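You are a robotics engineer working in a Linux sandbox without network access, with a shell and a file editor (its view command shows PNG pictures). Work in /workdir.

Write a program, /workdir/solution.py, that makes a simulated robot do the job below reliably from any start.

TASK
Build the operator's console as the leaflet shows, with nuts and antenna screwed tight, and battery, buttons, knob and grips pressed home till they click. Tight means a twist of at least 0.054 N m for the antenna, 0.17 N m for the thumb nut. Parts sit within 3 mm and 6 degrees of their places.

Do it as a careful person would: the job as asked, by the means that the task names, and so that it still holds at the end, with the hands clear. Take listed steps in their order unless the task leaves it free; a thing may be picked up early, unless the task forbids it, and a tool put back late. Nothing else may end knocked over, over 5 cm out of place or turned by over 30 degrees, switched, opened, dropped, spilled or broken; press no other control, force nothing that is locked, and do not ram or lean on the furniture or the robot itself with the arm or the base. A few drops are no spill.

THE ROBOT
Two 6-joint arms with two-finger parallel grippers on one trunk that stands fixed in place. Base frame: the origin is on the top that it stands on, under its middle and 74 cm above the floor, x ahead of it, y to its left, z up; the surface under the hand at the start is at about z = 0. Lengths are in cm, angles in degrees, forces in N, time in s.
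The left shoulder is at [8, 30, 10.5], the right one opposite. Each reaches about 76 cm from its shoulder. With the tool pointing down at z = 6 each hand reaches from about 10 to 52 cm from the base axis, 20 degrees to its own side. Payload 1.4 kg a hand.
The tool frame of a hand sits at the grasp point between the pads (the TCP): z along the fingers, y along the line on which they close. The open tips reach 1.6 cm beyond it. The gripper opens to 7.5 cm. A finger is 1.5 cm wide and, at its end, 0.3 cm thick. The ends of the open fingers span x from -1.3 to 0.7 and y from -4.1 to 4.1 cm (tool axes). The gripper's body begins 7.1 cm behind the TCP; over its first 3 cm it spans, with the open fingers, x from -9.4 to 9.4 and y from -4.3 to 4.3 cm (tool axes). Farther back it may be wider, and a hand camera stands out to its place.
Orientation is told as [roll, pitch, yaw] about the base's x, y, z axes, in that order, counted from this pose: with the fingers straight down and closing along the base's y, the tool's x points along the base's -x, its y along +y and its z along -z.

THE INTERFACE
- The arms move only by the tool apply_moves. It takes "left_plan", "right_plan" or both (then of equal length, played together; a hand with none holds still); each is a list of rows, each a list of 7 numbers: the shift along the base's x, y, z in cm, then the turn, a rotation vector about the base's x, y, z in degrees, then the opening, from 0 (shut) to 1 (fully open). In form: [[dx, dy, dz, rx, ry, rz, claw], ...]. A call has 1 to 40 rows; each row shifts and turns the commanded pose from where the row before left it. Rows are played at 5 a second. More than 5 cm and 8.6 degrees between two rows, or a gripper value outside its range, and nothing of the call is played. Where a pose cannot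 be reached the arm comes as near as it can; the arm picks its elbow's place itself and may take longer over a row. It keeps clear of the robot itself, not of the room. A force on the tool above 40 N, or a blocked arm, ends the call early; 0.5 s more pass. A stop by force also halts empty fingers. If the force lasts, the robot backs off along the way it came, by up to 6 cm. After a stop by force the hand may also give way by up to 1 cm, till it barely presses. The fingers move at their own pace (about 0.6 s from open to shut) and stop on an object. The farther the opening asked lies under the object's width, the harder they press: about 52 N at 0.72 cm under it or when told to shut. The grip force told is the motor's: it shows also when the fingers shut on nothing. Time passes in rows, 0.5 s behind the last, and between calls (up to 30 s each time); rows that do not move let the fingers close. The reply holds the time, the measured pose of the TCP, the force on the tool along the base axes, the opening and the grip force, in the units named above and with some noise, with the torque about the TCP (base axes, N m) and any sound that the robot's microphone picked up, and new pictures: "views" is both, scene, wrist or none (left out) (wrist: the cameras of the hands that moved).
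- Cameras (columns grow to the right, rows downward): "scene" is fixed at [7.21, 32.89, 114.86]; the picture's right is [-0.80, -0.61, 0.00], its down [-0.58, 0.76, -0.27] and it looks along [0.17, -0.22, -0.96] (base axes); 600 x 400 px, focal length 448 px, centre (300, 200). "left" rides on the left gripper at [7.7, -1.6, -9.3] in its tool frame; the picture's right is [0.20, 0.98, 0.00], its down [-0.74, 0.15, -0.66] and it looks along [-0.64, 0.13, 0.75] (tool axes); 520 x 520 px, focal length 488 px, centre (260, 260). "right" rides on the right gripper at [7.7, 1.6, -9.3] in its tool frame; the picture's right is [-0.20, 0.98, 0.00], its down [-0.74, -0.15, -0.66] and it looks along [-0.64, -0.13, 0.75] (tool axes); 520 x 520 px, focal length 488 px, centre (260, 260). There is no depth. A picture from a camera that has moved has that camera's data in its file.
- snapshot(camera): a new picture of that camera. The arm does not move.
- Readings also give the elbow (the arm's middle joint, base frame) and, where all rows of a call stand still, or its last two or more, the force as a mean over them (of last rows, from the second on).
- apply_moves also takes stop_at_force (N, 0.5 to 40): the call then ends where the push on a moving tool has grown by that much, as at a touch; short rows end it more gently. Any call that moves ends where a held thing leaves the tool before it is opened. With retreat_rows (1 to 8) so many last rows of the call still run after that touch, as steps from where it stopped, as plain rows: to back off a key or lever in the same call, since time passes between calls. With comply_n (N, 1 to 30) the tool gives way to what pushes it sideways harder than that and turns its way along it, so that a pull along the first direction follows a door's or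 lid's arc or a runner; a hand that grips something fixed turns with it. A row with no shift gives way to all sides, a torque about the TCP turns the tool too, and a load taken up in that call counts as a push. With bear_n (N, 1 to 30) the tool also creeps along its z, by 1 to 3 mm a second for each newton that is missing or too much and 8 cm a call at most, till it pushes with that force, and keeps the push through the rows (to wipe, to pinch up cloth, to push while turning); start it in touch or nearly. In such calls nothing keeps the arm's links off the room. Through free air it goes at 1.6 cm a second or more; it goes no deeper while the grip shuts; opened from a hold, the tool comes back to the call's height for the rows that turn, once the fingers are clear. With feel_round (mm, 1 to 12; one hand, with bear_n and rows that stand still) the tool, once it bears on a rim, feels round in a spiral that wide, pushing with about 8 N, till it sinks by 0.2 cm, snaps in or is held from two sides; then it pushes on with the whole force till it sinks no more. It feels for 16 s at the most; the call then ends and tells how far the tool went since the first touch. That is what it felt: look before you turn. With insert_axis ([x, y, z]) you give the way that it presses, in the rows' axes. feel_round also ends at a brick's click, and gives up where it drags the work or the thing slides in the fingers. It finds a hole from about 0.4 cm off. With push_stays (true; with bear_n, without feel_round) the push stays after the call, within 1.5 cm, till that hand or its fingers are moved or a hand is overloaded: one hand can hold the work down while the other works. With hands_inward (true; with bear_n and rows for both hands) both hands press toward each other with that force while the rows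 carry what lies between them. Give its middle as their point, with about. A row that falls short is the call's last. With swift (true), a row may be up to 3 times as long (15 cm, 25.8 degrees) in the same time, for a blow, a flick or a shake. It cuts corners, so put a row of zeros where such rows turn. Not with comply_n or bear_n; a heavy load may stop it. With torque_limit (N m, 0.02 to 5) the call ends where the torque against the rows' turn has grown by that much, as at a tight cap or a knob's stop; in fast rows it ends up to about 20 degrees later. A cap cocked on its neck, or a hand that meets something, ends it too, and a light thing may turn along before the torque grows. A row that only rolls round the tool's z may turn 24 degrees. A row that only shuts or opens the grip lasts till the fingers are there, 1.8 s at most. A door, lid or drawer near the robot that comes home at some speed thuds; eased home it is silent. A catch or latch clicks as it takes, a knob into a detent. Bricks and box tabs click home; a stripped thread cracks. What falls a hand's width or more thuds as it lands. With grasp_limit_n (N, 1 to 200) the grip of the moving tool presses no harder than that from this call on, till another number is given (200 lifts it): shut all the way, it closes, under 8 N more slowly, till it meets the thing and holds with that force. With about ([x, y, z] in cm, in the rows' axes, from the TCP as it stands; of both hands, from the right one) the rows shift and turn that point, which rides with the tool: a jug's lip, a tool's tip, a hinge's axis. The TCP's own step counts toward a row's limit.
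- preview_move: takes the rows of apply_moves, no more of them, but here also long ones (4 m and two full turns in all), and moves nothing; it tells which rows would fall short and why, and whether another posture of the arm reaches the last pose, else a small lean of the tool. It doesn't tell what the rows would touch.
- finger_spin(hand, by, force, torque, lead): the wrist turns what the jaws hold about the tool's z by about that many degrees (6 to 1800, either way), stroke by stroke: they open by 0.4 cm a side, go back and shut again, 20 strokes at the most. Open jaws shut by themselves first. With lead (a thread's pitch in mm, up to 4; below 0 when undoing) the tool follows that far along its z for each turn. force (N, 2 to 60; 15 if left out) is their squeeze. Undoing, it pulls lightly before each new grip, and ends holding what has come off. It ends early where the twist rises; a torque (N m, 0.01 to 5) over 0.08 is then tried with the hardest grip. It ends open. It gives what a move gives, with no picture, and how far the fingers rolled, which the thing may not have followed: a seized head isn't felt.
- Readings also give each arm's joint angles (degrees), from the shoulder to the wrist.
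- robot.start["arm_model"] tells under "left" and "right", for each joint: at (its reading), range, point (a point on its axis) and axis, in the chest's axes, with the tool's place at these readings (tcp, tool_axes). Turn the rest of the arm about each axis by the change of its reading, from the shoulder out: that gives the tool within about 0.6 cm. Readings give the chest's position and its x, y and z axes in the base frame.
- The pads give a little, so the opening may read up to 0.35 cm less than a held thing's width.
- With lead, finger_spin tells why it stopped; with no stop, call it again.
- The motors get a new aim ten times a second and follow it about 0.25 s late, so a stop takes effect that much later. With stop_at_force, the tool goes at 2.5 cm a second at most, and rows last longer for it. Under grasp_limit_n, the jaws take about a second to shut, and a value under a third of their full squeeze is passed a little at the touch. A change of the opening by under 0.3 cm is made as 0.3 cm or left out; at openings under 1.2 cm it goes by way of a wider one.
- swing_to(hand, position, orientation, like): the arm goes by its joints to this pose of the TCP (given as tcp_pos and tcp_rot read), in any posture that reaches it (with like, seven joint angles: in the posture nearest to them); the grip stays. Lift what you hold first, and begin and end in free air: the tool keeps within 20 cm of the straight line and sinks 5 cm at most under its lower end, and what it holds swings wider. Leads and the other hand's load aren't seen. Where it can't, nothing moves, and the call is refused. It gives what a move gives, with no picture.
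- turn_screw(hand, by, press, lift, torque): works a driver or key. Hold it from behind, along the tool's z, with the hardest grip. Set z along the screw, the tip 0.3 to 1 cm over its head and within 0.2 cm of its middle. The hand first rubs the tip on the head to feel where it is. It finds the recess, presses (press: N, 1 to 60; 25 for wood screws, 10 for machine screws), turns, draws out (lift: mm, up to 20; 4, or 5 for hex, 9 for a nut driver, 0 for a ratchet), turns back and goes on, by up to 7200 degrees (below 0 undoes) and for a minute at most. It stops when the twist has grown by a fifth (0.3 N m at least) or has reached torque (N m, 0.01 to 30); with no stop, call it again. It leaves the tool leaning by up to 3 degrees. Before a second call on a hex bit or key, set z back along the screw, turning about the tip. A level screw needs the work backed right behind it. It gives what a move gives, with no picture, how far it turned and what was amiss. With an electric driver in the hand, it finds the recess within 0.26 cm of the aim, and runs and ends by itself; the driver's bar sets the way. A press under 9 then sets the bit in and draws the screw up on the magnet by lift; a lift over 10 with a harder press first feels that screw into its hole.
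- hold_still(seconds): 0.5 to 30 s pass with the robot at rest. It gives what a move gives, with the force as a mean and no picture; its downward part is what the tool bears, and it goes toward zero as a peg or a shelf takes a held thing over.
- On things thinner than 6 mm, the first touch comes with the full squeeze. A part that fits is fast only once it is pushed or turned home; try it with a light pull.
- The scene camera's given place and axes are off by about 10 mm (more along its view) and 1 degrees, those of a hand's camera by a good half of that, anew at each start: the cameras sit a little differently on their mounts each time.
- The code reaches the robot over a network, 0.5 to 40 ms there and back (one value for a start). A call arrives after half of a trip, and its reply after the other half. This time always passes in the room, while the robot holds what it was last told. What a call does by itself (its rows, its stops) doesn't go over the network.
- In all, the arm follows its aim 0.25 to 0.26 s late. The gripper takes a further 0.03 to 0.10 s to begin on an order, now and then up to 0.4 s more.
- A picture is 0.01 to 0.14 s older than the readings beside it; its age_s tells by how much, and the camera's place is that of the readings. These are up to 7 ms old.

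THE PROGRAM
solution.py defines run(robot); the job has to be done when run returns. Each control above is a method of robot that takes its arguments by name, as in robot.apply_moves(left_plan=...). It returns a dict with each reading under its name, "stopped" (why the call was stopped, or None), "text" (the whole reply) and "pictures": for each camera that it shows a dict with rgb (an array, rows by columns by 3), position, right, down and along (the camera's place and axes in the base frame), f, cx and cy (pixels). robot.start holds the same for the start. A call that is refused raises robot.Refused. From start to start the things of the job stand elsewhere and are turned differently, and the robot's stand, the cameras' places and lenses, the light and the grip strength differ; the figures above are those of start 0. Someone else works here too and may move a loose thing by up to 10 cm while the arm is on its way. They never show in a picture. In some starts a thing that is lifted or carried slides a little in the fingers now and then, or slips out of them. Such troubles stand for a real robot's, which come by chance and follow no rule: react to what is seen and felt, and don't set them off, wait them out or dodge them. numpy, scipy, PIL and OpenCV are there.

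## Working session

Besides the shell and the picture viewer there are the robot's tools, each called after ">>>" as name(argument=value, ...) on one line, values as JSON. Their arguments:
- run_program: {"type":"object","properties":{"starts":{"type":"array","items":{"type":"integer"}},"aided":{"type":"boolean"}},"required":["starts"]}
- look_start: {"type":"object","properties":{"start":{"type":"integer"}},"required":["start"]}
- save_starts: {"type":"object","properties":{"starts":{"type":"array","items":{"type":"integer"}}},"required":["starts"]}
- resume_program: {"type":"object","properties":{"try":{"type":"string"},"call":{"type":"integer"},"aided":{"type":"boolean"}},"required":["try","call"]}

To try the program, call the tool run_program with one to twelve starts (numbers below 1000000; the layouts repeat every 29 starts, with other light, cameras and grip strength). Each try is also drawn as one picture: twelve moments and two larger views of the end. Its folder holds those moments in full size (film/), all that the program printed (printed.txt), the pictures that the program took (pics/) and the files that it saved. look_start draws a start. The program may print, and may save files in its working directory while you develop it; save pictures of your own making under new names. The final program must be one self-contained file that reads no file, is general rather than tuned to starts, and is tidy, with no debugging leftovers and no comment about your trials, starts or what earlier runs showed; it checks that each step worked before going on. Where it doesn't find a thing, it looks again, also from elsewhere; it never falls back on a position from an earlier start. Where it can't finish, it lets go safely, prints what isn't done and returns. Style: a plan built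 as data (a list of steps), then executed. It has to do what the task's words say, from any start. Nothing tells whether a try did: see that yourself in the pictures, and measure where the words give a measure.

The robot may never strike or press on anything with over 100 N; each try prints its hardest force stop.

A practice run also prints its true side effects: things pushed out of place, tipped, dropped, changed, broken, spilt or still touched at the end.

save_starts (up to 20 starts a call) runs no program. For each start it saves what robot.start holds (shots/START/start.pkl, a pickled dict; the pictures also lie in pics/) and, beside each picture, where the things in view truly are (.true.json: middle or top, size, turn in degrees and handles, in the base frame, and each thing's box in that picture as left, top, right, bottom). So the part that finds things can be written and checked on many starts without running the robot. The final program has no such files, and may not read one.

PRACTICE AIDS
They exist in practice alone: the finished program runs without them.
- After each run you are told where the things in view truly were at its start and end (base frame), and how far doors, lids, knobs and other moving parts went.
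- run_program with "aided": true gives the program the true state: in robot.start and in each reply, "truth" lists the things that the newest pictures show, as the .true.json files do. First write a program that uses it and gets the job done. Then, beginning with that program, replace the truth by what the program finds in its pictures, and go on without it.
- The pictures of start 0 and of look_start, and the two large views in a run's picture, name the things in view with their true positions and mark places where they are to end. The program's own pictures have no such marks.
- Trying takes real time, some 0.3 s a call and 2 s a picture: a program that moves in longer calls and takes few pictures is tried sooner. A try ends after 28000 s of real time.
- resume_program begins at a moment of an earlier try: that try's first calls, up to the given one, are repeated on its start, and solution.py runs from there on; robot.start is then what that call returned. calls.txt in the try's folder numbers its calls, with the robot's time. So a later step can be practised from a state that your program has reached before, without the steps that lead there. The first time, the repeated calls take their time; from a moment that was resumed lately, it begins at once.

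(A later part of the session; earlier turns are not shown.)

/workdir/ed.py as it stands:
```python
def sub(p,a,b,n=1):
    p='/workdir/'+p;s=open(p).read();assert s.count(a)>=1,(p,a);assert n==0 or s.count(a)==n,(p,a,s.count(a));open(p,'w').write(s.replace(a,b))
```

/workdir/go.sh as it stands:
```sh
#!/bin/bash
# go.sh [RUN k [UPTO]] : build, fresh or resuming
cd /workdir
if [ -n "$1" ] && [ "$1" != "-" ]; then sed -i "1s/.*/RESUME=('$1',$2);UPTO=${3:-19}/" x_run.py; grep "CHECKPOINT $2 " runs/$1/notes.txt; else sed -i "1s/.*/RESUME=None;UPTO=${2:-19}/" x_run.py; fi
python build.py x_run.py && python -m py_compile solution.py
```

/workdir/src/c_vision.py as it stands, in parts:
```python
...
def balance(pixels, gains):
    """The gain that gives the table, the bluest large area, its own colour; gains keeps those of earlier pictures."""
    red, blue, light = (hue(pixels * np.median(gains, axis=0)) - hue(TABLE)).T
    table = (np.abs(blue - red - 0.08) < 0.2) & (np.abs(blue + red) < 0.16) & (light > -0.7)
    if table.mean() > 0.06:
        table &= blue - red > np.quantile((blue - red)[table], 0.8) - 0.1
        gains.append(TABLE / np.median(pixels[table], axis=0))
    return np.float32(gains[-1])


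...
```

```bash
cd /workdir; cat src/g_paths.py; cat build.py; cat t85.py
```

```text
# ----------------------------------------------------------------------------------------------
# Room to move: the hand as a cloud of balls, everything else as upright boxes with round corners
# ----------------------------------------------------------------------------------------------

PARK = np.array([0.0, -38.0, 112.0, 82.0, 90.0, 0.0])
CRUISE = 8.5
TRUNK = [[0, 0, 0, 5.5, 5.5, 5.5, -1, 13], [0, 0, 0, 4, 4, 4, -1, 200],
         *([6, y, 0, 3.4, 10.2, 1, -1, 2] for y in (-30, 30)), *([6, y, 0, 4, 4, 4, -1, 15] for y in (-30, 30))]
FEET = np.array([[6, 30], [6, -30], [0, 0]])


def feet_near(frame):
    """The ways from a pose to those feet of the arms and the trunk that a hand there might meet."""
    return [way for way in FEET - frame[:2, 3] if norm(way) < 20]


def between(a, b, spacing):
    return np.linspace(a, b, int(np.linalg.norm(np.subtract(b, a), axis=-1).max() / spacing) + 2)


def finger_cloud():
    rings = np.vstack([between(a, b, 0.9)[:-1] for a, b in zip(FINGER, FINGER[1:])])
    return np.vstack([between(ring[a], ring[b], 0.7) for ring in rings for a, b in ((0, 1), (3, 2))])


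def body_cloud():
    under = [(x, y, -7.9, 0.8) for x in np.linspace(-8.7, 8.7, 14) for y in np.linspace(-3.7, 3.7, 7)]
    sides = [(x, y, -10.5, 2.3) for x in np.linspace(-7.6, 7.9, 6) for y in (-2.5, 2.5)]
    return np.array(under + sides + [(-4.4, 0, -14, 5.5)])


FINGER_CLOUD, BODY_CLOUD = finger_cloud(), body_cloud()


def hand_cloud(opening):
    one = np.c_[FINGER_CLOUD + [0, opening / 2, 0], np.zeros(len(FINGER_CLOUD))]
    return np.vstack([one, one * [1, -1, 1, 1], BODY_CLOUD])


def part_cloud(kind, frame):
    """The sides and the underside of a part."""
    points = []
    for rings, _ in kind.bulk:
        rings = rings[:, ::2] if rings.shape[1] > 12 and np.ptp(rings[0], axis=0).max() < 5 else rings
        lines = [*zip(rings[0], rings[-1]), *zip(rings[0], np.roll(rings[0], 1, 0)), *zip(rings[0], rings[0, ::-1])]
        points += [between(a, b, 1.0) for a, b in lines]
    points = np.unique((np.vstack(points) / 0.3).round(), axis=0) * 0.3
    return np.c_[carry(frame, points), np.zeros(len(points))]


def boxes_of(kind, frame, yaw):
    """Rows of x, y, yaw, half length, half width, corner radius, bottom and top."""
    rows, turned = [], pose(yaw=yaw)
    for rings, _ in kind.bulk:
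        points = carry(turned.T @ frame, rings.reshape(-1, 3))
        low, high = points.min(0), points.max(0)
        half, middle = (high - low)[:2] / 2, (high + low) / 2
        corner = (half.sum() - np.abs(points - middle)[:, :2].sum(1).max()) / (2 - np.sqrt(2))
        rows.append([*carry(turned, middle)[:2], yaw, *half, min(corner, *half), -1, high[2]])
    return rows


class Room:
    """What an arm has to keep clear of."""

    def __init__(self, arm, wall, but=None):
        self.arm, world = arm, arm.world
        self.boxes = [*TRUNK, [0, wall + 50, 0, 200, 50, 0, -1, 200], [8, -30 * arm.side, 0, 22, 7, 5, 14, 50]]
        for thing in world.things:
            if thing.known and thing is not but:
                self.boxes += boxes_of(thing.kind, world.frame(thing), yaw_of(world.ground(thing)))

    def gaps(self, balls, table=True, boxes=None):
        """How far each ball (x, y, z, radius) stays from everything, up to 3 cm."""
        flat = balls.reshape(-1, 4).astype(np.float32)
        x, y, z, radius = np.ascontiguousarray(flat.T)
        gaps = np.minimum(z - radius, 3) if table else np.full(len(z), 3.0)
        low, high = (flat[:, :3] - flat[:, 3:]).min(0) - 3, (flat[:, :3] + flat[:, 3:]).max(0) + 3
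        for cx, cy, yaw, length, width, corner, bottom, top in boxes or self.boxes:
            cos, sin = np.cos(np.radians(yaw)), np.sin(np.radians(yaw))
            dx, dy = abs(cos) * length + abs(sin) * width, abs(sin) * length + abs(cos) * width
            if cx + dx < low[0] or cx - dx > high[0] or cy + dy < low[1] or cy - dy > high[1] or top < low[2]:
                continue
            near = np.flatnonzero((np.abs(x - cx) - radius < dx + 3) & (np.abs(y - cy) - radius < dy + 3)
                                  & (z - radius < top + 3))
            u = np.abs((x[near] - cx) * cos + (y[near] - cy) * sin) - length + corner
            v = np.abs((y[near] - cy) * cos - (x[near] - cx) * sin) - width + corner
            side = np.hypot(u.clip(0), v.clip(0)) + np.maximum(u, v).clip(None, 0) - corner
            over = np.maximum(z[near] - top, bottom - z[near])
            gap = np.hypot(side.clip(0), over.clip(0)) + np.maximum(side, over).clip(None, 0)
            gaps[near] = np.minimum(gaps[near], gap - radius[near])
        return gaps.reshape(balls.shape[:-1])

    def balls(self, postures, cloud):
        tool, pivots, _ = self.arm.chain.links(self.arm.true(postures))
        tool, pivots = self.arm.stand() @ tool, carry(self.arm.stand(), pivots)
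        points = cloud[:, :3] @ tool[:, :3, :3].swapaxes(1, 2) + tool[:, None, :3, 3]
        points = np.concatenate([points, pivots[:, 2:5], (pivots[:, 2:3] + pivots[:, 3:4]) / 2], 1)
        radii = np.broadcast_to(np.r_[cloud[:, 3], 6, 5, 4.5, 5][:, None], points.shape[:2] + (1,))
        return np.concatenate([points, radii], 2)

    def clearance(self, postures, cloud, table=True):
        return self.gaps(self.balls(postures, cloud), table).min(1) if len(postures) else np.zeros(0)

    def retreat(self, tools, rise):
        """The shifts that take tools up by rise and, close to the arm's foot, away from that between the jaws."""
        away = (tools[..., :3, 3] - self.arm.chain.pivots[0]) * [1, 1, 0]
        free = unit(np.cross(tools[..., :3, 1], UP))
        run = np.clip(17 - np.linalg.norm(away, axis=-1, keepdims=True), 0, max(rise - 1.5, 0))
        return UP * rise + run * free * (free * unit(away)).sum(-1, keepdims=True)

    def permits(self, tool, opening):
        """Asks the robot whether it finds the way down to a pose clear of its own body."""
        arm = self.arm
        down = self.column(arm.posture(tool)[0], 7)[::-1]
        frames = arm.chain.place(np.vstack([np.linspace(arm.aim, down[0], 9)[1:-1], down]))
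        rows = rows_of(arm.sent, frames, opening / WIDEST)[0]
        return "fall short" not in arm.robot.preview_move(**{arm.name + "_plan": rows})["text"]

    def risk(self, tool, opening):
        """What it costs that the hand comes close to the robot's own body at a pose."""
        cost = np.inf
        for spare, price in ((0.4, 4.0), (1.3, 0.0)):
            if not all(self.permits(pose([*spare * unit(way), -0.2]) @ tool, opening) for way in feet_near(tool)):
                break
            cost = price
        return cost

    def column(self, q, height):
        """Postures above q, a centimetre apart; where the wrist is at its end the tool tips over."""
        arm, count = self.arm, int(np.ceil(max(height, 0.01)))
        tool = arm.tool(q)
        goals = np.array([pose(self.retreat(tool, rise)) @ tool for rise in np.linspace(0, height, count + 1)])
        postures, margins = arm.posture(goals, q)
        postures[0] = q
        for number in range(1, count + 1):
            if margins[number] < 2 or np.abs(postures[number] - postures[number - 1]).max() > 9:
                postures[number], margins[number + 1:] = postures[number - 1], 0
                slopes = arm.chain.motions(postures[number], PAD)[:3, :3]
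                shift = goals[number, :3, 3] - goals[number - 1, :3, 3]
                postures[number, :3] += np.linalg.solve(slopes @ slopes.T + 3e-4 * np.eye(3), slopes @ shift)
        return postures

    def route(self, start, goal, cloud, level=0.0):
        """A way up, across and down again, as low as it can be but not under level; None if there is none."""
        lows = [(ball[:, 2] - ball[:, 3]).min() for ball in self.balls(np.array([start, goal]), cloud)]
        for top in np.arange(max(level, min(lows)), max(22, min(lows) + 1), 1.5):
            up, down = self.column(start, max(top - lows[0], 0)), self.column(goal, max(top - lows[1], 0))
            count = int(4 * strides(self.arm.chain.place(np.linspace(up[-1], down[-1], 6))).sum()) + 2
            across = np.linspace(up[-1], down[-1], min(count, 60))
            balls = self.balls(across, cloud)
            if (balls[..., 2] - balls[..., 3]).min() > level - 0.5 and self.gaps(balls).min() > 1.2:
                return [*up[1:], *down[::-1]]
        return None

    def viewpoint(self, spot, distance, way, aside=0.0):
        """A posture from which the camera looks at a spot, or aside of it, as nearly along the given way as it can."""
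        arm = self.arm
        spot = spot + aside * unit((spot - arm.chain.pivots[0]) * [1, 1, 0])
        views = [turn([0, 0, bearing]) @ turn([0, slant, 0]) @ turn([0, 0, roll]) @ DOWN for slant in (0, 12, 24, 36)
                 for bearing in range(0, 360 if slant else 1, 45) for roll in range(0, 360, 30)]
        cameras = np.array([pose(spot - axes @ [0, -0.08 * distance, distance], axes) for axes in views])
        postures, margins = arm.posture(cameras @ inv(arm.mount()))
        costs = np.degrees(np.arccos(np.clip(cameras[:, :3, 2] @ way, -1, 1))) + 0.08 * np.abs(postures - arm.link).max(1)
        usable = np.flatnonzero(margins > 4)
        balls = self.balls(postures[usable], hand_cloud(WIDEST)[::3]) if len(usable) else np.zeros((0, 1, 4))
        usable = usable[(self.gaps(balls).min(1) > 2.9) & (balls[..., 2].min(1) > CRUISE)] if len(usable) else usable
        return postures[usable[costs[usable].argmin()]] if len(usable) else None
import sys,glob,re
src="\n\n".join(open(f).read() for f in sorted(glob.glob('/workdir/src/*.py')))
if sys.argv[1:]==['final']:
    src="".join(l for l in src.splitlines(True) if not l.rstrip().endswith('#dbg'))
    open('/workdir/solution.py','w').write(src)
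else:
    lib=src+"\n\n"+open('/workdir/harness.py').read()
    open('/workdir/lib.py','w').write(lib)
    if sys.argv[1:]: open('/workdir/solution.py','w').write(lib+"\n\n"+open(sys.argv[1]).read())
# t85.py RUN name call... : seek on logged looks
import sys,pickle
exec(open('/workdir/lib.py').read())
class A:
    held=pinching=None;mounted=True;oriented=False;slots=np.arange(24);name='x'
    def camera(s): return s.cam
    def mount(s): return s.mnt
    def tool(s): return s.cam
class W(World):
    def slopes(s,arm,frame,thing=None):
        S=np.zeros((6,len(s.state)));S[:,:6]=transfer(frame,pose(frame[:3,3]))*(np.array([.05,.05,.1,.2,.2,.2])/ARM_DOUBT[:6])
        if thing: S[:,np.r_[thing.slots,thing.perch]]=transfer(frame,s.ground(thing)@pose(yaw=-s.state[thing.slots[2]]))[:,FLAT+PERCH]
        return S
def load(run):
    dumps={};log=[]
    for fn,put in (('looks.pkl',lambda d:dumps.__setitem__(d['call'],d)),('log.pkl',log.append)):
        f=open(f'/workdir/runs/{run}/{fn}','rb')
        while True:
            try: put(pickle.load(f))
            except EOFError: break
    return dumps,log
def look_of(dumps,log,c,name):
    x=dumps[c];p=log[c][2]['pictures'][x['arm']]
    a=A();a.cam,a.mnt,a.opening,a.gains=x['camera'],x['mount'],x['opening'],list(x['gain']);w=W()
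    seen=[]
    for n,f,s,st in x['things']:
        t=next(t for t in w.things if t.kind.name==n and not t.known)
        if n==name and not st: continue
        g=pose([*f[:2,3],0],yaw=yaw_of(f));w.put(t,[*f[:2,3],yaw_of(f)],(.01,.01,.01),inv(g)@f);w.forget(t.perch,0,0)
        if s: seen.append(t)
    L=Look(w,a,{**p,'rgb':cv2.imdecode(p['png'],1)[:,:,::-1]});L.seen={t:None for t in seen}
    return L,next(t for t in w.things if t.kind.name==name and not t.known)
if __name__=='__main__':
  run,name=sys.argv[1:3];dumps,log=load(run)
  for c in [c for c in dumps if int(sys.argv[3])<=c<=int(sys.argv[4])]:
    L,me=look_of(dumps,log,c,name);_STATE['calls']=c;t0=_tm.process_time();L.seek(me)
    if me.known: f=L.world.frame(me);print(c,'FOUND',carry(f,me.kind.shape.middle).round(1),'yaw',round(yaw_of(f)),'tilt',round(tilt_of(f),1),me in L.seen,f'{_tm.process_time()-t0:.1f}s');shown(L)
```

```bash
cd /workdir; cp -r src backup/src_12b; python - <<'E'
from ed import sub
sub('src/c_vision.py','''    table = (np.abs(blue - red - 0.08) < 0.2) & (np.abs(blue + red) < 0.16) & (light > -0.7)
''','''    wide = 1 + 3 / len(gains) ** 2
    table = (np.abs(blue - red - 0.08) < 0.2 * wide) & (np.abs(blue + red) < 0.16 * wide) & (light > -0.7)
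''')
E
./go.sh - ; cd scratch; rm -f /tmp/n.txt; NOTES=/tmp/n.txt python ../t85.py 045_start212 "joystick module" 76 186; grep SEEK /tmp/n.txt | grep -v "\[\]" | cut -c1-170 | head -50
```

```text
80 FOUND [34.4 -4.1  4.7] yaw 104 tilt 0.1 True 1.0s
84 FOUND [34.3 -4.5  4.5] yaw -166 tilt 0.4 True 0.6s
156 FOUND [34.3 -4.2  4.6] yaw -165 tilt 0.7 True 1.0s
162 FOUND [48.9 40.4  2.3] yaw 92 tilt 93.4 True 0.8s
167 FOUND [48.9 41.3  1.6] yaw 92 tilt 95.7 True 0.6s
170 FOUND [34.3 -3.9  4.7] yaw 14 tilt 0.7 True 0.8s
172 FOUND [34.  -3.8  4.5] yaw -165 tilt 1.2 True 0.9s
[80 0s]  SEEK joystick module ['0.47 0.81 0.60 1.00 t0 [34.4 -4.1  1.2]', '0.47 0.81 0.59 1.00 t0 [34.4 -4.1  1.2]']
[82 0s]  SEEK joystick module ['0.57 0.84 0.69 0.08 t90 [38.8 29.7  1.5]', '0.55 0.75 0.76 0.08 t90 [38.5 29.7  1.9]']
[84 0s]  SEEK joystick module ['0.45 0.79 0.58 0.97 t0 [34.3 -4.5  0.9]', '0.45 0.79 0.58 0.97 t0 [34.3 -4.5  0.9]']
[85 0s]  SEEK joystick module ['0.30 0.75 0.43 0.08 t90 [32.  14.   2.3]', '0.25 0.42 0.63 0.17 t90 [35.   8.9  2.4]']
[86 0s]  SEEK joystick module ['0.35 0.68 0.52 0.91 t0 [27.4 10.7  0.8]', '0.34 0.62 0.59 0.02 t0 [27.1 10.1  0.2]']
[156 0s]  SEEK joystick module ['0.54 0.86 0.63 0.86 t0 [34.3 -4.2  1. ]', '0.54 0.86 0.63 0.86 t0 [34.3 -4.2  1. ]']
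[159 0s]  SEEK joystick module ['0.36 0.76 0.47 0.69 t0 [27.  10.5  0.4]', '0.36 0.77 0.47 0.69 t0 [26.9 10.5  0.6]']
[161 0s]  SEEK joystick module ['0.75 0.95 0.82 0.06 t90 [38.5 30.   2.3]', '0.63 0.87 0.73 0.06 t90 [38.8 30.   1.9]']
[162 0s]  SEEK joystick module ['0.44 0.67 0.67 1.00 t90 [49.5 36.8  2.4]', '0.20 0.40 0.51 0.25 t90 [36.7 42.4  2.2]']
[163 0s]  SEEK joystick module ['0.40 0.79 0.51 0.53 t0 [27.1 10.8  0.7]', '0.38 0.72 0.53 0.97 t0 [27.1 11.   0.8]']
[166 0s]  SEEK joystick module ['0.49 0.85 0.65 0.10 t90 [39.4 25.1  2. ]', '0.49 0.81 0.69 0.10 t90 [39.4 25.1  1.9]']
[167 0s]  SEEK joystick module ['0.47 0.67 0.73 1.00 t90 [49.4 37.7  2.6]', '0.45 0.65 0.73 1.00 t90 [49.4 37.7  2.6]']
[168 0s]  SEEK joystick module ['0.67 0.89 0.78 0.11 t90 [49.3 38.1  1.8]', '0.67 0.92 0.75 0.10 t90 [49.1 38.   2.9]']
[170 0s]  SEEK joystick module ['0.47 0.82 0.58 1.00 t0 [34.3 -3.8  1. ]', '0.46 0.81 0.58 1.00 t0 [34.3 -3.8  1. ]']
[171 0s]  SEEK joystick module ['0.10 0.32 0.35 0.88 t90 [25.  -7.9  2.7]', '0.09 0.26 0.35 0.77 t90 [27.8 -8.   2. ]']
[172 0s]  SEEK joystick module ['0.45 0.82 0.55 0.99 t0 [34.1 -3.9  1. ]', '0.44 0.81 0.55 0.99 t0 [34.1 -3.9  0.9]']
[174 0s]  SEEK joystick module ['0.22 0.71 0.31 0.12 t90 [25.7 -1.6  2.9]', '0.19 0.54 0.36 0.14 t90 [26.2 -1.5  2.7]']
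```

```bash
cd /workdir; grep -n "gains" src/*.py | head; cat src/h_plan.py | sed -n 1,60p; sed -n 1,163p src/b_parts.py
```

```text
src/c_vision.py:19:def balance(pixels, gains):
src/c_vision.py:20:    """The gain that gives the table, the bluest large area, its own colour; gains keeps those of earlier pictures."""
src/c_vision.py:21:    red, blue, light = (hue(pixels * np.median(gains, axis=0)) - hue(TABLE)).T
src/c_vision.py:22:    wide = 1 + 3 / len(gains) ** 2
src/c_vision.py:26:        gains.append(TABLE / np.median(pixels[table], axis=0))
src/c_vision.py:27:    return np.float32(gains[-1])
src/c_vision.py:33:    def __init__(self, data, gains):
src/c_vision.py:35:        self.smooth *= balance(self.smooth[::4, ::4].reshape(-1, 3), gains)
src/e_world.py:156:        self.picture = picture = Picture(data, arm.gains)
src/e_world.py:293:        """Lines of sight, each with a vote: for paper, or against it where the table shows."""
# ----------------------------------------------------------------------------------------------
# The plan, in the leaflet's order
# ----------------------------------------------------------------------------------------------

# A part goes onto a base at a place in the console; its underside first meets that at entry and ends at seat.
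# A wide part has to pass other things closely before that, from the height gate on.
Step = namedtuple("Step", "part base place entry seat action gate", defaults=[0.0])

PLAN = [
    *[Step("joystick module", "case", at, POCKET, FLOOR, "lay") for at in STICKS],
    Step("radio module", "case", RADIO, POCKET, FLOOR, "lay"),
    Step("battery", "case", BATTERY, POCKET, FLOOR, "press"),
    Step("circuit board", "case", (0, 0), 2.1, STANDOFF, "lay", RIM),
    Step("face panel", "case", (0, 0), STUD, RIM, "lay", STICK),
    *[Step("thumb nut", "case", at, STUD, FACE, "screw") for at in STUDS],
    Step("antenna", "radio module", RADIO, STEM, 4.5, "screw"),
    *[Step(name + " button", "circuit board", at, STEM, 4.6, "press") for name, (_, at) in KEYS.items()],
    Step("stop button", "circuit board", STOP, STEM, 4.6, "press"),
    Step("dial knob", "circuit board", DIAL, STEM, 4.5, "press"),
    *[Step("dust boot", "joystick module", at, STICK, FACE, "lay") for at in STICKS],
    *[Step("ball grip", "joystick module", at, STICK, 7.0, "press") for at in STICKS],
]


# ----------------------------------------------------------------------------------------------
# Choosing a hand and a grip, and a place to set a part down where no single grip will do
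# ----------------------------------------------------------------------------------------------

LEANS = np.array([0, 8, -8, 16, -16, 25, -25, 35, -35, 45, -45])
SWINGS, LOW_SWINGS = np.array([turn([0, -lean, 0]) @ DOWN for lean in range(-60, 71, 5)]), slice(5, 22)
LEAN_COST = {"lay": 0.08, "press": 0.25, "screw": 1e3}
RELAY_COST = 9.0
GAPES, LET_GO = (1.8, 1.0), 0.8
Grip = namedtuple("Grip", "arm tool width opening")


def grips_of(kind):
    """Poses of the tool on a part, and the part's width there, as (like turns, unlike turns, leans) arrays."""
    yaws = np.arange(0, 360, 90 if kind.period else 15).reshape(-1, max(kind.period // 90, 1))
    levels = np.maximum(kind.level, 0.8 + 0.5 * np.sin(np.radians(np.abs(LEANS))))
    tools = np.array([[pose(UP * level, turn([0, 0, yaw]) @ turn([0, -lean, 0]) @ DOWN) @ pose(-PAD)
                       for lean, level in zip(LEANS, levels)] for yaw in yaws.ravel()]).reshape(*yaws.shape, -1, 4, 4)
    widths = np.array(kind.widths)[yaws // 90 % len(kind.widths)]
    return tools, np.broadcast_to(widths[..., None], tools.shape[:3])


def fallen_grips_of(kind, rest):
    """The same for a part that has fallen: the jaws close across the way in which it has tipped, or along it."""
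    x, y, z = carry(rest, UP * kind.waist)
    yaws = range(0, 360, 180 if kind.soft or kind.shape.corners[:, 2].max() > 5 else 90)
    levels = np.maximum(z, kind.shape.bottom(rest) + 0.8 + 0.45 * np.sin(np.radians(np.abs(LEANS))))
    tools = inv(rest) @ [[[pose([x, y, level], turn([0, 0, yaw]) @ turn([0, -lean, 0]) @ DOWN) @ pose(-PAD)
                           for lean, level in zip(LEANS, levels)] for yaw in yaws]]
    return tools, np.ptp(tools[..., :3, 1] @ kind.shape.corners.T, axis=-1).round(1)


def tilt_cost(tilts):
    return 0.5 * np.subtract(tilts, 8).clip(0)


# ----------------------------------------------------------------------------------------------
# The things on the table. The console's axes: x to the operator's right, y to the back, z up
# ----------------------------------------------------------------------------------------------

TABLE, SHADE, HOLE = (85, 112, 132), (44, 58, 70), (12, 12, 12)
BLACK, RUBBER, WHITE, PAPER = (29, 31, 32), (58, 63, 64), (150, 154, 152), (160, 163, 160)
GREY, LIP, BEIGE, STEEL, TIN = (102, 104, 102), (126, 128, 127), (133, 133, 122), (100, 118, 130), (118, 117, 110)
GREEN, YELLOW, BLUE, RED, ORANGE = (26, 82, 44), (152, 122, 20), (27, 62, 122), (128, 32, 29), (140, 65, 23)
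BRASS, KNURL, RESIN, SCREEN, LIME = (114, 86, 19), (76, 76, 42), (17, 46, 26), (79, 93, 77), (115, 142, 12)
# Metal mirrors the table at its sides, and shows another colour where it faces upward.
SHEENS = {STEEL: TIN, KNURL: BRASS}

FLOOR, STANDOFF, POCKET, RIM, FACE, STEM, STUD, STICK = 0.7, 1.2, 1.5, 4.0, 4.4, 5.3, 5.4, 7.9
STICKS = [(-8.0, -4.0), (8.0, -4.0)]
STUDS = [(-10.8, 0.6), (10.8, 0.6)]
PINS = [(4.2, 1.8), (-4.2, -1.5)]
KEYS = {"green": (GREEN, (-4.05, -4.3)), "yellow": (YELLOW, (-1.35, -4.3)),
        "blue": (BLUE, (1.35, -4.3)), "white": (WHITE, (4.05, -4.3))}
BATTERY, RADIO, DIAL, STOP = (-8.0, 4.2), (7.8, 4.4), (-2.8, 4.5), (2.6, 4.4)
SHEET, EASEL = (42, 29.7), pose([0, 0, 0.5], turn([58, 0, 0]))
PAINT = 0.004
BORE = rod(HOLE, 0.31, 0, -2 * PAINT)


def ring(colour, outer, inner, middle, z, at):
    return [rod(colour, outer, z, z + PAINT, at), rod(middle, inner, z, z + 2 * PAINT, at)]


def peg(colour, radius, z0, z1, at=(0, 0)):
    return lathe(colour, (radius, z0), (radius, z1 - 0.19), (radius - 0.09, z1), at=at)


def pocket(length, width, at):
    solids = []
    for side in range(4):
        span, breadth = (width, length) if side % 2 else (length, width)
        foot, top = (oblong(0.167, breadth + 0.11) + [span / 2 + gap, 0] for gap in (0.175, 0.27))
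        wall = [stack(GREY, [foot, top], [FLOOR, POCKET]), stack(LIP, [top, top], [POCKET, POCKET + PAINT])]
        solids += moved(wall, pose([*at, 0], yaw=90 * side))
    return solids


def case_solids():
    outer, inner = oblong(25, 15, 0.8), oblong(24.2, 14.2)
    corners = (outer[2::6] + outer[3::6]) / 2
    solids = [block(GREY, 24.2, 14.2, 0, FLOOR)]
    for side in range(4):
        after = (side + 1) % 4
        wall = [corners[side], *np.roll(outer, -6 * side, 0)[3:9], corners[after], inner[after], inner[side]]
        solids.append(stack(BEIGE, [wall, wall], [0, RIM]))
    for at in STICKS:
        solids += pocket(3.4, 3.4, at)
    solids += pocket(3.6, 2.8, RADIO) + pocket(4.4, 2.8, BATTERY)
    solids.append(block(RED, 0.87, 2.55, FLOOR, FLOOR + 0.04, (-9.59, 4.2)))
    solids += [rod(LIP, 0.38, FLOOR, STANDOFF, (x, y)) for x in (-4.2, 4.2) for y in (-5.4, 5.4)]
    solids += [rod(LIP, 0.47, FLOOR, STANDOFF, at) for at in PINS]
    for at in STUDS:
        solids += [rod(GREY, 0.63, FLOOR, RIM, at), rod(WHITE, 0.29, RIM, STUD, at)]
    return solids + moved([block(ORANGE, 20, 1.36, 0, PAINT, (0, 2.11))], pose([0, -7.5, 0], turn([90, 0, 0])))


def board_solids():
    solids = [block(RESIN, 10.4, 12.2, 0, 0.2), block(BLACK, 2.2, 1.95, 0.2, 1.4)]
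    solids += [block(WHITE, 0.23, 2.0, 0.2, 2.0, (0.44 * fin - 1.1, 0)) for fin in range(6)]
    for at in PINS:
        solids += ring(BRASS, 0.54, 0.34, SHADE, 0.2, at)
    for at in [at for _, at in KEYS.values()] + [DIAL, STOP]:
        size = 1.97 if at == STOP else 1.36
        solids += [block(BLACK, size, size, 0.2, 2.16, at), peg(STEEL if at == DIAL else WHITE, 0.3, 2.16, 4.1, at)]
    return solids


def panel_solids():
    solids = [block(BLACK, 25, 15, 0, 0.4, corner=0.8), block(BLACK, 5.55, 2.38, 0.4, 1.81),
              block(SCREEN, 4.83, 1.67, 1.81, 1.81 + PAINT), rod(SHADE, 0.62, 0.4, 0.4 + PAINT, RADIO)]
    for colour, at in KEYS.values():
        solids += ring(colour, 1.228, 0.955, BLACK, 0.4, at)
    solids += ring(WHITE, 1.56, 1.38, BLACK, 0.4, DIAL) + ring(YELLOW, 2.236, 0.836, BLACK, 0.4, STOP)
    solids += [rod(SHADE, 1.03, 0.4, 0.4 + PAINT, at) for at in STICKS]
    return solids + [rod(HOLE, 0.335, 0.4, 0.4 + PAINT, at) for at in STUDS]


def dish_solids():
    return [block((85, 88, 88), 9.8, 9.8, 0, 2.4, corner=1.4), block((26, 28, 26), 9.3, 9.3, 2.4, 2.4 + PAINT, corner=1.1),
            lathe(LIME, *dome(3.25, 3.9, 3.25, -32))]


class Kind:
    """A sort of thing: its looks, the turn after which it looks the same, and how it is gripped.

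    level is the height at which the pads take it; widths are its sizes there along its y and x.
    A thing that is only in the way has a vague shape and a bulk for the hand to keep clear of.
    A soft thing gives in the grip and is held gently.
    tight is the twist (N m) to which a thing has to be screwed; weight (N) is told where it matters to the arm.
    tilts are those at which it can lie after a fall, tipped toward x; it is then taken at the height waist.
    """

    def __init__(self, name, solids, period=0, level=None, widths=(), count=1, bulk=None, soft=False, tight=0.0,
                 weight=0.0, tilts=(), waist=1.2):
        self.name, self.shape, self.period, self.count = name, Shape(solids), period, count
        self.level, self.widths, self.soft, self.tight, self.weight = level, widths, soft, tight, weight
        self.lever = min(self.shape.size / 2.7, 11) if period else 0.0
        self.waist, self.vague = waist, bulk is not None
        self.bulk = bulk or [solid for solid in solids if np.ptp(solid[0].reshape(-1, 3), axis=0).min() > 0.1]
        self.palette = np.unique(np.r_[self.shape.colours, self.shape.sheens], axis=0)
        self.rests = [np.eye(4), *(self.shape.resting(turn([0, tilt, 0]) @ turn([0, 0, side]))
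                                   for tilt in tilts for side in range(0, period or 1, 90))]

    def pinched(self, opening):
        """Its shape between the fingers."""
        share = np.clip((opening + 0.1) / self.widths[0], 0.5, 1)
        return Shape(moved(self.shape.solids, np.diag([1, share, 1, 1]))) if self.soft else self.shape


KINDS = {kind.name: kind for kind in [
    Kind("case", case_solids(), 360),
    Kind("leaflet", moved([block(PAPER, *SHEET, -0.3, 0, (0, SHEET[1] / 2))], EASEL), 360,
         bulk=[block(PAPER, SHEET[0] + 2, 19 - y, 0, 3 + 1.75 * y, (0, 8.8 + y / 2)) for y in np.arange(0, 15, 1.5)]),
    Kind("ball in its dish", dish_solids(), 90, bulk=[block(GREY, 10.4, 10.4, 0, 2.7, corner=1.5), rod(LIME, 3.6, 0, 7.5)]),
    Kind("face panel", panel_solids(), 360, 1.15, (2.38, 5.55), weight=2.4),
    Kind("circuit board", board_solids(), 360, 1.25, (2.0, 2.43), weight=0.6),
    Kind("joystick module", [block(BLACK, 3.4, 3.4, 0, 2.3), lathe(WHITE, (1.22, 2.3), (1.08, 2.85)),
                             peg(STEEL, 0.3, 2.85, 7.2)], 90, 1.85, (3.4, 3.4), count=2, tilts=(90,), waist=1.6),
    Kind("radio module", [block(RESIN, 3.6, 2.8, 0, 0.42), block(STEEL, 3.59, 2.79, 0.42, 2.15),
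                          block(TIN, 3.59, 2.79, 2.15, 2.15 + PAINT), rod(BRASS, 0.405, 2.15, 4.0),
                          peg(BRASS, 0.32, 4.0, 4.6), block(GREEN, 3.6, 2.8, 0, -PAINT)],
         180, 1.68, (2.8, 3.6), tilts=(90, 123, 129), waist=1.5),
    Kind("battery", [block(BLUE, 4.4, 2.8, 0, 2.35), block(RED, 1.04, 2.8, 2.35, 2.35 + PAINT, (-1.68, 0))]
         + [block(WHITE, *bar, 2.35, 2.35 + 2 * PAINT, (-1.7, 0)) for bar in ((0.75, 0.26), (0.26, 0.75))],
         360, 1.85, (2.8, 4.4), tilts=(90, 180)),
    Kind("antenna", [rod(KNURL, 0.7, 0, 1.79), lathe(BLACK, (0.58, 1.79), (0.485, 5.9), (0.29, 6.2)), BORE],
         level=1.2, widths=(1.4,), tight=0.054, tilts=(93,), waist=4.6),
    Kind("dust boot", [rod((44, 48, 51), 1.7, 0, 0.79), rod((55, 59, 62), 1.255, 0.79, 1.31),
                       rod((70, 74, 76), 0.8, 1.31, 1.83), rod(HOLE, 0.33, 1.83, 1.83 + PAINT),
                       rod((70, 74, 76), 1.7, 0, -PAINT), BORE],
         level=0.8, widths=(3.4,), count=2, soft=True, tilts=(90, 130, 180)),
    Kind("stop button", [rod((60, 14, 14), 0.9, 0, 1.02), BORE,
                         lathe(RED, (1.59, 1.02), (1.59, 1.86), (1.27, 2.16), (0.87, 2.42), (0.4, 2.58))],
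         level=1.3, widths=(3.2,), tilts=(56, 90, 137, 150, 165, 180), waist=1.5),
    Kind("ball grip", [lathe(ORANGE, (0.8, 0), (1.0, 0.48)), lathe(ORANGE, (1.0, 0.48), *dome(1.34, 1.38, 1.36, -32)),
                       rod((70, 38, 22), 0.8, 0, -PAINT), BORE],
         level=0.95, widths=(2.7,), count=2, tilts=range(64, 181, 16), waist=1.4),
    Kind("dial knob", [lathe(STEEL, (1.1, 0), (0.995, 1.8)), rod(TIN, 0.987, 1.8, 1.8 + PAINT), BORE],
         level=1.1, widths=(2.2,), tilts=(91, 180)),
    Kind("thumb nut", [rod(KNURL, 0.62, 0, 0.4), rod(KNURL, 1.08, 0.4, 1.5), BORE,
                       *ring(BRASS, 1.08, 0.313, HOLE, 1.5, (0, 0))],
         level=1.05, widths=(2.2,), count=2, tight=0.17, tilts=(49, 90, 180)),
    *[Kind(name + " button", [lathe(colour, (0.9, 0), (0.84, 1.39)), BORE], level=1.0, widths=(1.8,), tilts=(91, 180))
      for name, (colour, _) in KEYS.items()]]}

# One finger in the tool's frame, ring by ring from the tip, when the gripper is shut.
FINGER = np.array([[[0.63, 0.0, 1.6], [-0.41, 0.0, 1.55], [-0.16, 0.15, 1.55], [0.695, 0.27, 1.61]],
                   [[0.724, 0.0, 0.1], [-1.59, 0.0, 0.26], [-1.34, 0.15, 0.26], [0.7, 0.75, -1.08]],
                   [[0.647, 0.126, -2.0], [-2.61, 0.07, -0.85], [-2.36, 0.22, -0.85], [0.728, 1.1, -2.0]],
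                   [[0.847, 0.385, -5.9], [-5.13, 0.24, -3.64], [-4.88, 0.39, -3.64], [0.69, 2.42, -5.09]],
                   [[0.7, 0.6, -7.5], [-9.4, 0.4, -5.0], [-9.2, 1.0, -5.0], [0.18, 2.44, -7.5]]])
PAD = np.array([0.0, 0.0, 1.0])
WIDEST = 7.5


def fingers(opening):
    return Shape([(((FINGER + [0, opening / 2, 0]) * [1, side, 1])[first:first + 2], BLACK)
                  for side in (1, -1) for first in range(4)])
```

```bash
cd /workdir; sed -n 1,18p src/c_vision.py; sed -n 51,150p src/c_vision.py; ls runs | tail -60 | tr '\n' ' '; grep -l "SEEK" runs/*/notes.txt
```

```text
# ----------------------------------------------------------------------------------------------
# Vision: the edges that a shape should show are matched to those of a picture
# ----------------------------------------------------------------------------------------------

def hue(colours):
    """Two measures of tint and one of brightness."""
    colours = np.asarray(colours, np.float32)
    logs = np.log(colours + 0.3 * colours.mean(-1, keepdims=True) + 6)
    return np.stack([logs[..., 0] - logs[..., 1], logs[..., 2] - logs[..., 1], logs.mean(-1)], -1)


def likeness(seen, expected):
    seen, expected = hue(seen), hue(expected)
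    tint = 0.085 + 0.24 * np.linalg.norm(expected[..., :2], axis=-1)
    gaps = seen - expected
    return np.exp(-0.5 * ((gaps[..., :2] ** 2).sum(-1) / tint ** 2 + (gaps[..., 2] / 0.6) ** 2))



    def sample(self, pixels):
        grid = np.ascontiguousarray(pixels, np.float32)
        return cv2.remap(self.smooth, grid, None, cv2.INTER_LINEAR, borderMode=cv2.BORDER_REPLICATE)

    @cached_property
    def bare(self):
        """Where the picture shows the table, lit or in shadow."""
        tints = hue(cv2.GaussianBlur(self.smooth, (0, 0), 1.2)) - hue(TABLE)
        return (np.linalg.norm(tints[..., :2], axis=-1) < 0.095) & (np.abs(tints[..., 2] + 0.2) < 0.8)

    @cached_property
    def slopes(self):
        half = cv2.pyrDown(self.smooth)
        both = np.dstack([cv2.Sobel(half, cv2.CV_32F, *order, scale=1 / 8) for order in ((1, 0), (0, 1))])
        return np.pad(both / (np.linalg.norm(both, axis=2, keepdims=True) + 4), ((64, 64), (64, 64), (0, 0)))

    def frames(self, shape, frame):
        """The corners of the box in which a shape appears, or None where it is out of view."""
        points = carry(frame, shape.corners)
        flat = self.project(points[points[:, 2] > 2])
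        if len(flat) and (flat.max(0) > 0).all() and (flat.min(0) < self.size).all():
            return flat.min(0), flat.max(0)
        return None

    def cover(self, bodies):
        mask = np.zeros(self.size[::-1], np.uint8)
        for shape, frame in bodies:
            for rings, _ in shape.solids:
                flat = np.clip(self.project(carry(frame, rings.reshape(-1, 3))), -5000, 5000)
                cv2.fillConvexPoly(mask, cv2.convexHull(flat.round().astype(np.int32)), 1)
        return mask

    def cast(self, bodies, pixels):
        """Depth, colour, shading and body number of what (shape, pose) pairs would show at the pixels."""
        depth, owner = np.full(len(pixels), np.inf), np.full(len(pixels), -1)
        colour, shade = np.tile(np.array(TABLE, float), (len(pixels), 1)), np.full((len(pixels), 1), 0.8)
        rays = self.rays(pixels)
        for number, (shape, frame) in enumerate(bodies):
            flat = self.project(carry(frame, shape.corners))
            starts = [span[0] for span in shape.spans]
            low, high = np.minimum.reduceat(flat, starts), np.maximum.reduceat(flat, starts)
            near = ((pixels[:, 0] >= low[:, :1]) & (pixels[:, 0] <= high[:, :1])
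                    & (pixels[:, 1] >= low[:, 1:]) & (pixels[:, 1] <= high[:, 1:]))
            normals = shape.normals @ frame[:3, :3].T
            offsets = shape.offsets + normals @ frame[:3, 3]
            light = 0.72 + 0.28 * normals @ self.up
            for solid in np.flatnonzero(near.any(1)):
                _, first, last = shape.spans[solid]
                chosen = np.flatnonzero(near[solid])
                slope = rays[chosen] @ normals[first:last].T
                reach = offsets[first:last] / np.where(slope == 0, 1e-12, slope)
                entries = np.where(slope < 0, reach, 0.0)
                face, entry = entries.argmax(1), entries.max(1)
                hit = (entry < np.where(slope >= 0, reach, np.inf).min(1)) & (entry < depth[chosen]) & (entry > 0)
                chosen = chosen[hit]
                depth[chosen], owner[chosen], shade[chosen, 0] = entry[hit], number, light[first + face[hit]]
                colour[chosen] = np.where(shade[chosen] > 0.84, shape.sheens[solid], shape.colours[solid])
        return depth, colour, shade, owner


class Edges:
    """Points on the visible edges of a shape, each with the change of colour to expect across it."""

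    def __init__(self, picture, shape, frame, others=(), most=700):
        facing = shape.normals @ inv(frame)[:3, 3] > shape.offsets
        one, two = facing[shape.edges[:, 2]], facing[shape.edges[:, 3]]
        ends = shape.edges[(one ^ two) | (shape.sharp & one), :2]
        corners = carry(frame, shape.corners)
        ends = ends[(corners[ends, 2] > 2).all(1)]
        flat = picture.project(corners)
        along = flat[ends[:, 1]] - flat[ends[:, 0]]
        lengths = np.linalg.norm(along, axis=1)
        total = np.r_[0, np.cumsum(lengths)]
        marks = np.arange(1.0, total[-1], np.clip(total[-1] / (3 * most), 2.0, 8.0))
        which = np.searchsorted(total, marks) - 1
        share = ((marks - total[which]) / lengths[which])[:, None]
        ends, across = ends[which], unit(along[which]) @ [[0, 1], [-1, 0]]
        points = corners[ends[:, 0]] * (1 - share) + corners[ends[:, 1]] * share
        pixels = picture.project(points)
        keep = np.flatnonzero(picture.inside(pixels))
        probes = pixels[keep] + across[keep] * np.array([0, 0.8, -0.8])[:, None, None]
        depth, colour, shade, _ = picture.cast([(shape, frame), *others, *picture.hand], probes.reshape(-1, 2))
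        depth, (_, one, two) = depth.reshape(3, -1), (colour * shade).reshape(3, -1, 3)
        sides = np.array([one - two, 0.6 * one - two, one - 0.6 * two, 0.33 * one - two, one - 0.33 * two]).transpose(1, 0, 2)
        strength = np.linalg.norm(one - two, axis=1)
        painted = np.linalg.norm(np.subtract(*colour.reshape(3, -1, 3)[1:]), axis=1) > 0
        sides[~painted] = sides[~painted, :1]
        good = np.flatnonzero((depth[0] > points[keep, 2] - 0.08) & (strength > 14)
                              & (depth[1:].min(0) > points[keep, 2] - 0.6))
        good = good[::len(good) // most + 1]
        keep = keep[good]
        self.picture, self.ends, self.share, self.across = picture, ends[keep], share[keep], across[keep]
        self.local, self.pixels = carry(inv(frame), points[keep]), pixels[keep]
        self.contrasts, self.strength, self.trust = unit(sides[good]), strength[good], 0.3 + 0.7 * painted[good]

    def __len__(self):
        return len(self.pixels)

    def scan(self, reach):
040_start3 040_start4 040_start5 040_start6 040_start7 040_start8 041_start10 041_start11 041_start12 041_start13 041_start14 041_start16 041_start17 041_start9 042_start10 042_start12 042_start13 042_start15 042_start17 042_start18 042_start21 042_start23 042_start25 042_start6 042_start8 042_start9 043_start0 043_start10 043_start13 043_start16 043_start2 043_start21 043_start3 043_start5 043_start6 043_start9 044_start101 044_start103 044_start104 044_start106 044_start114 044_start116 044_start118 044_start119 044_start120 044_start121 044_start123 044_start127 045_start204 045_start209 045_start211 045_start212 045_start213 045_start215 045_start216 045_start218 045_start221 045_start223 045_start224 045_start225 runs/043_start0/notes.txt
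runs/043_start10/notes.txt
runs/043_start13/notes.txt
runs/043_start16/notes.txt
runs/043_start2/notes.txt
runs/043_start21/notes.txt
runs/043_start3/notes.txt
runs/043_start5/notes.txt
runs/043_start6/notes.txt
runs/043_start9/notes.txt
runs/044_start101/notes.txt
runs/045_start221/notes.txt
```

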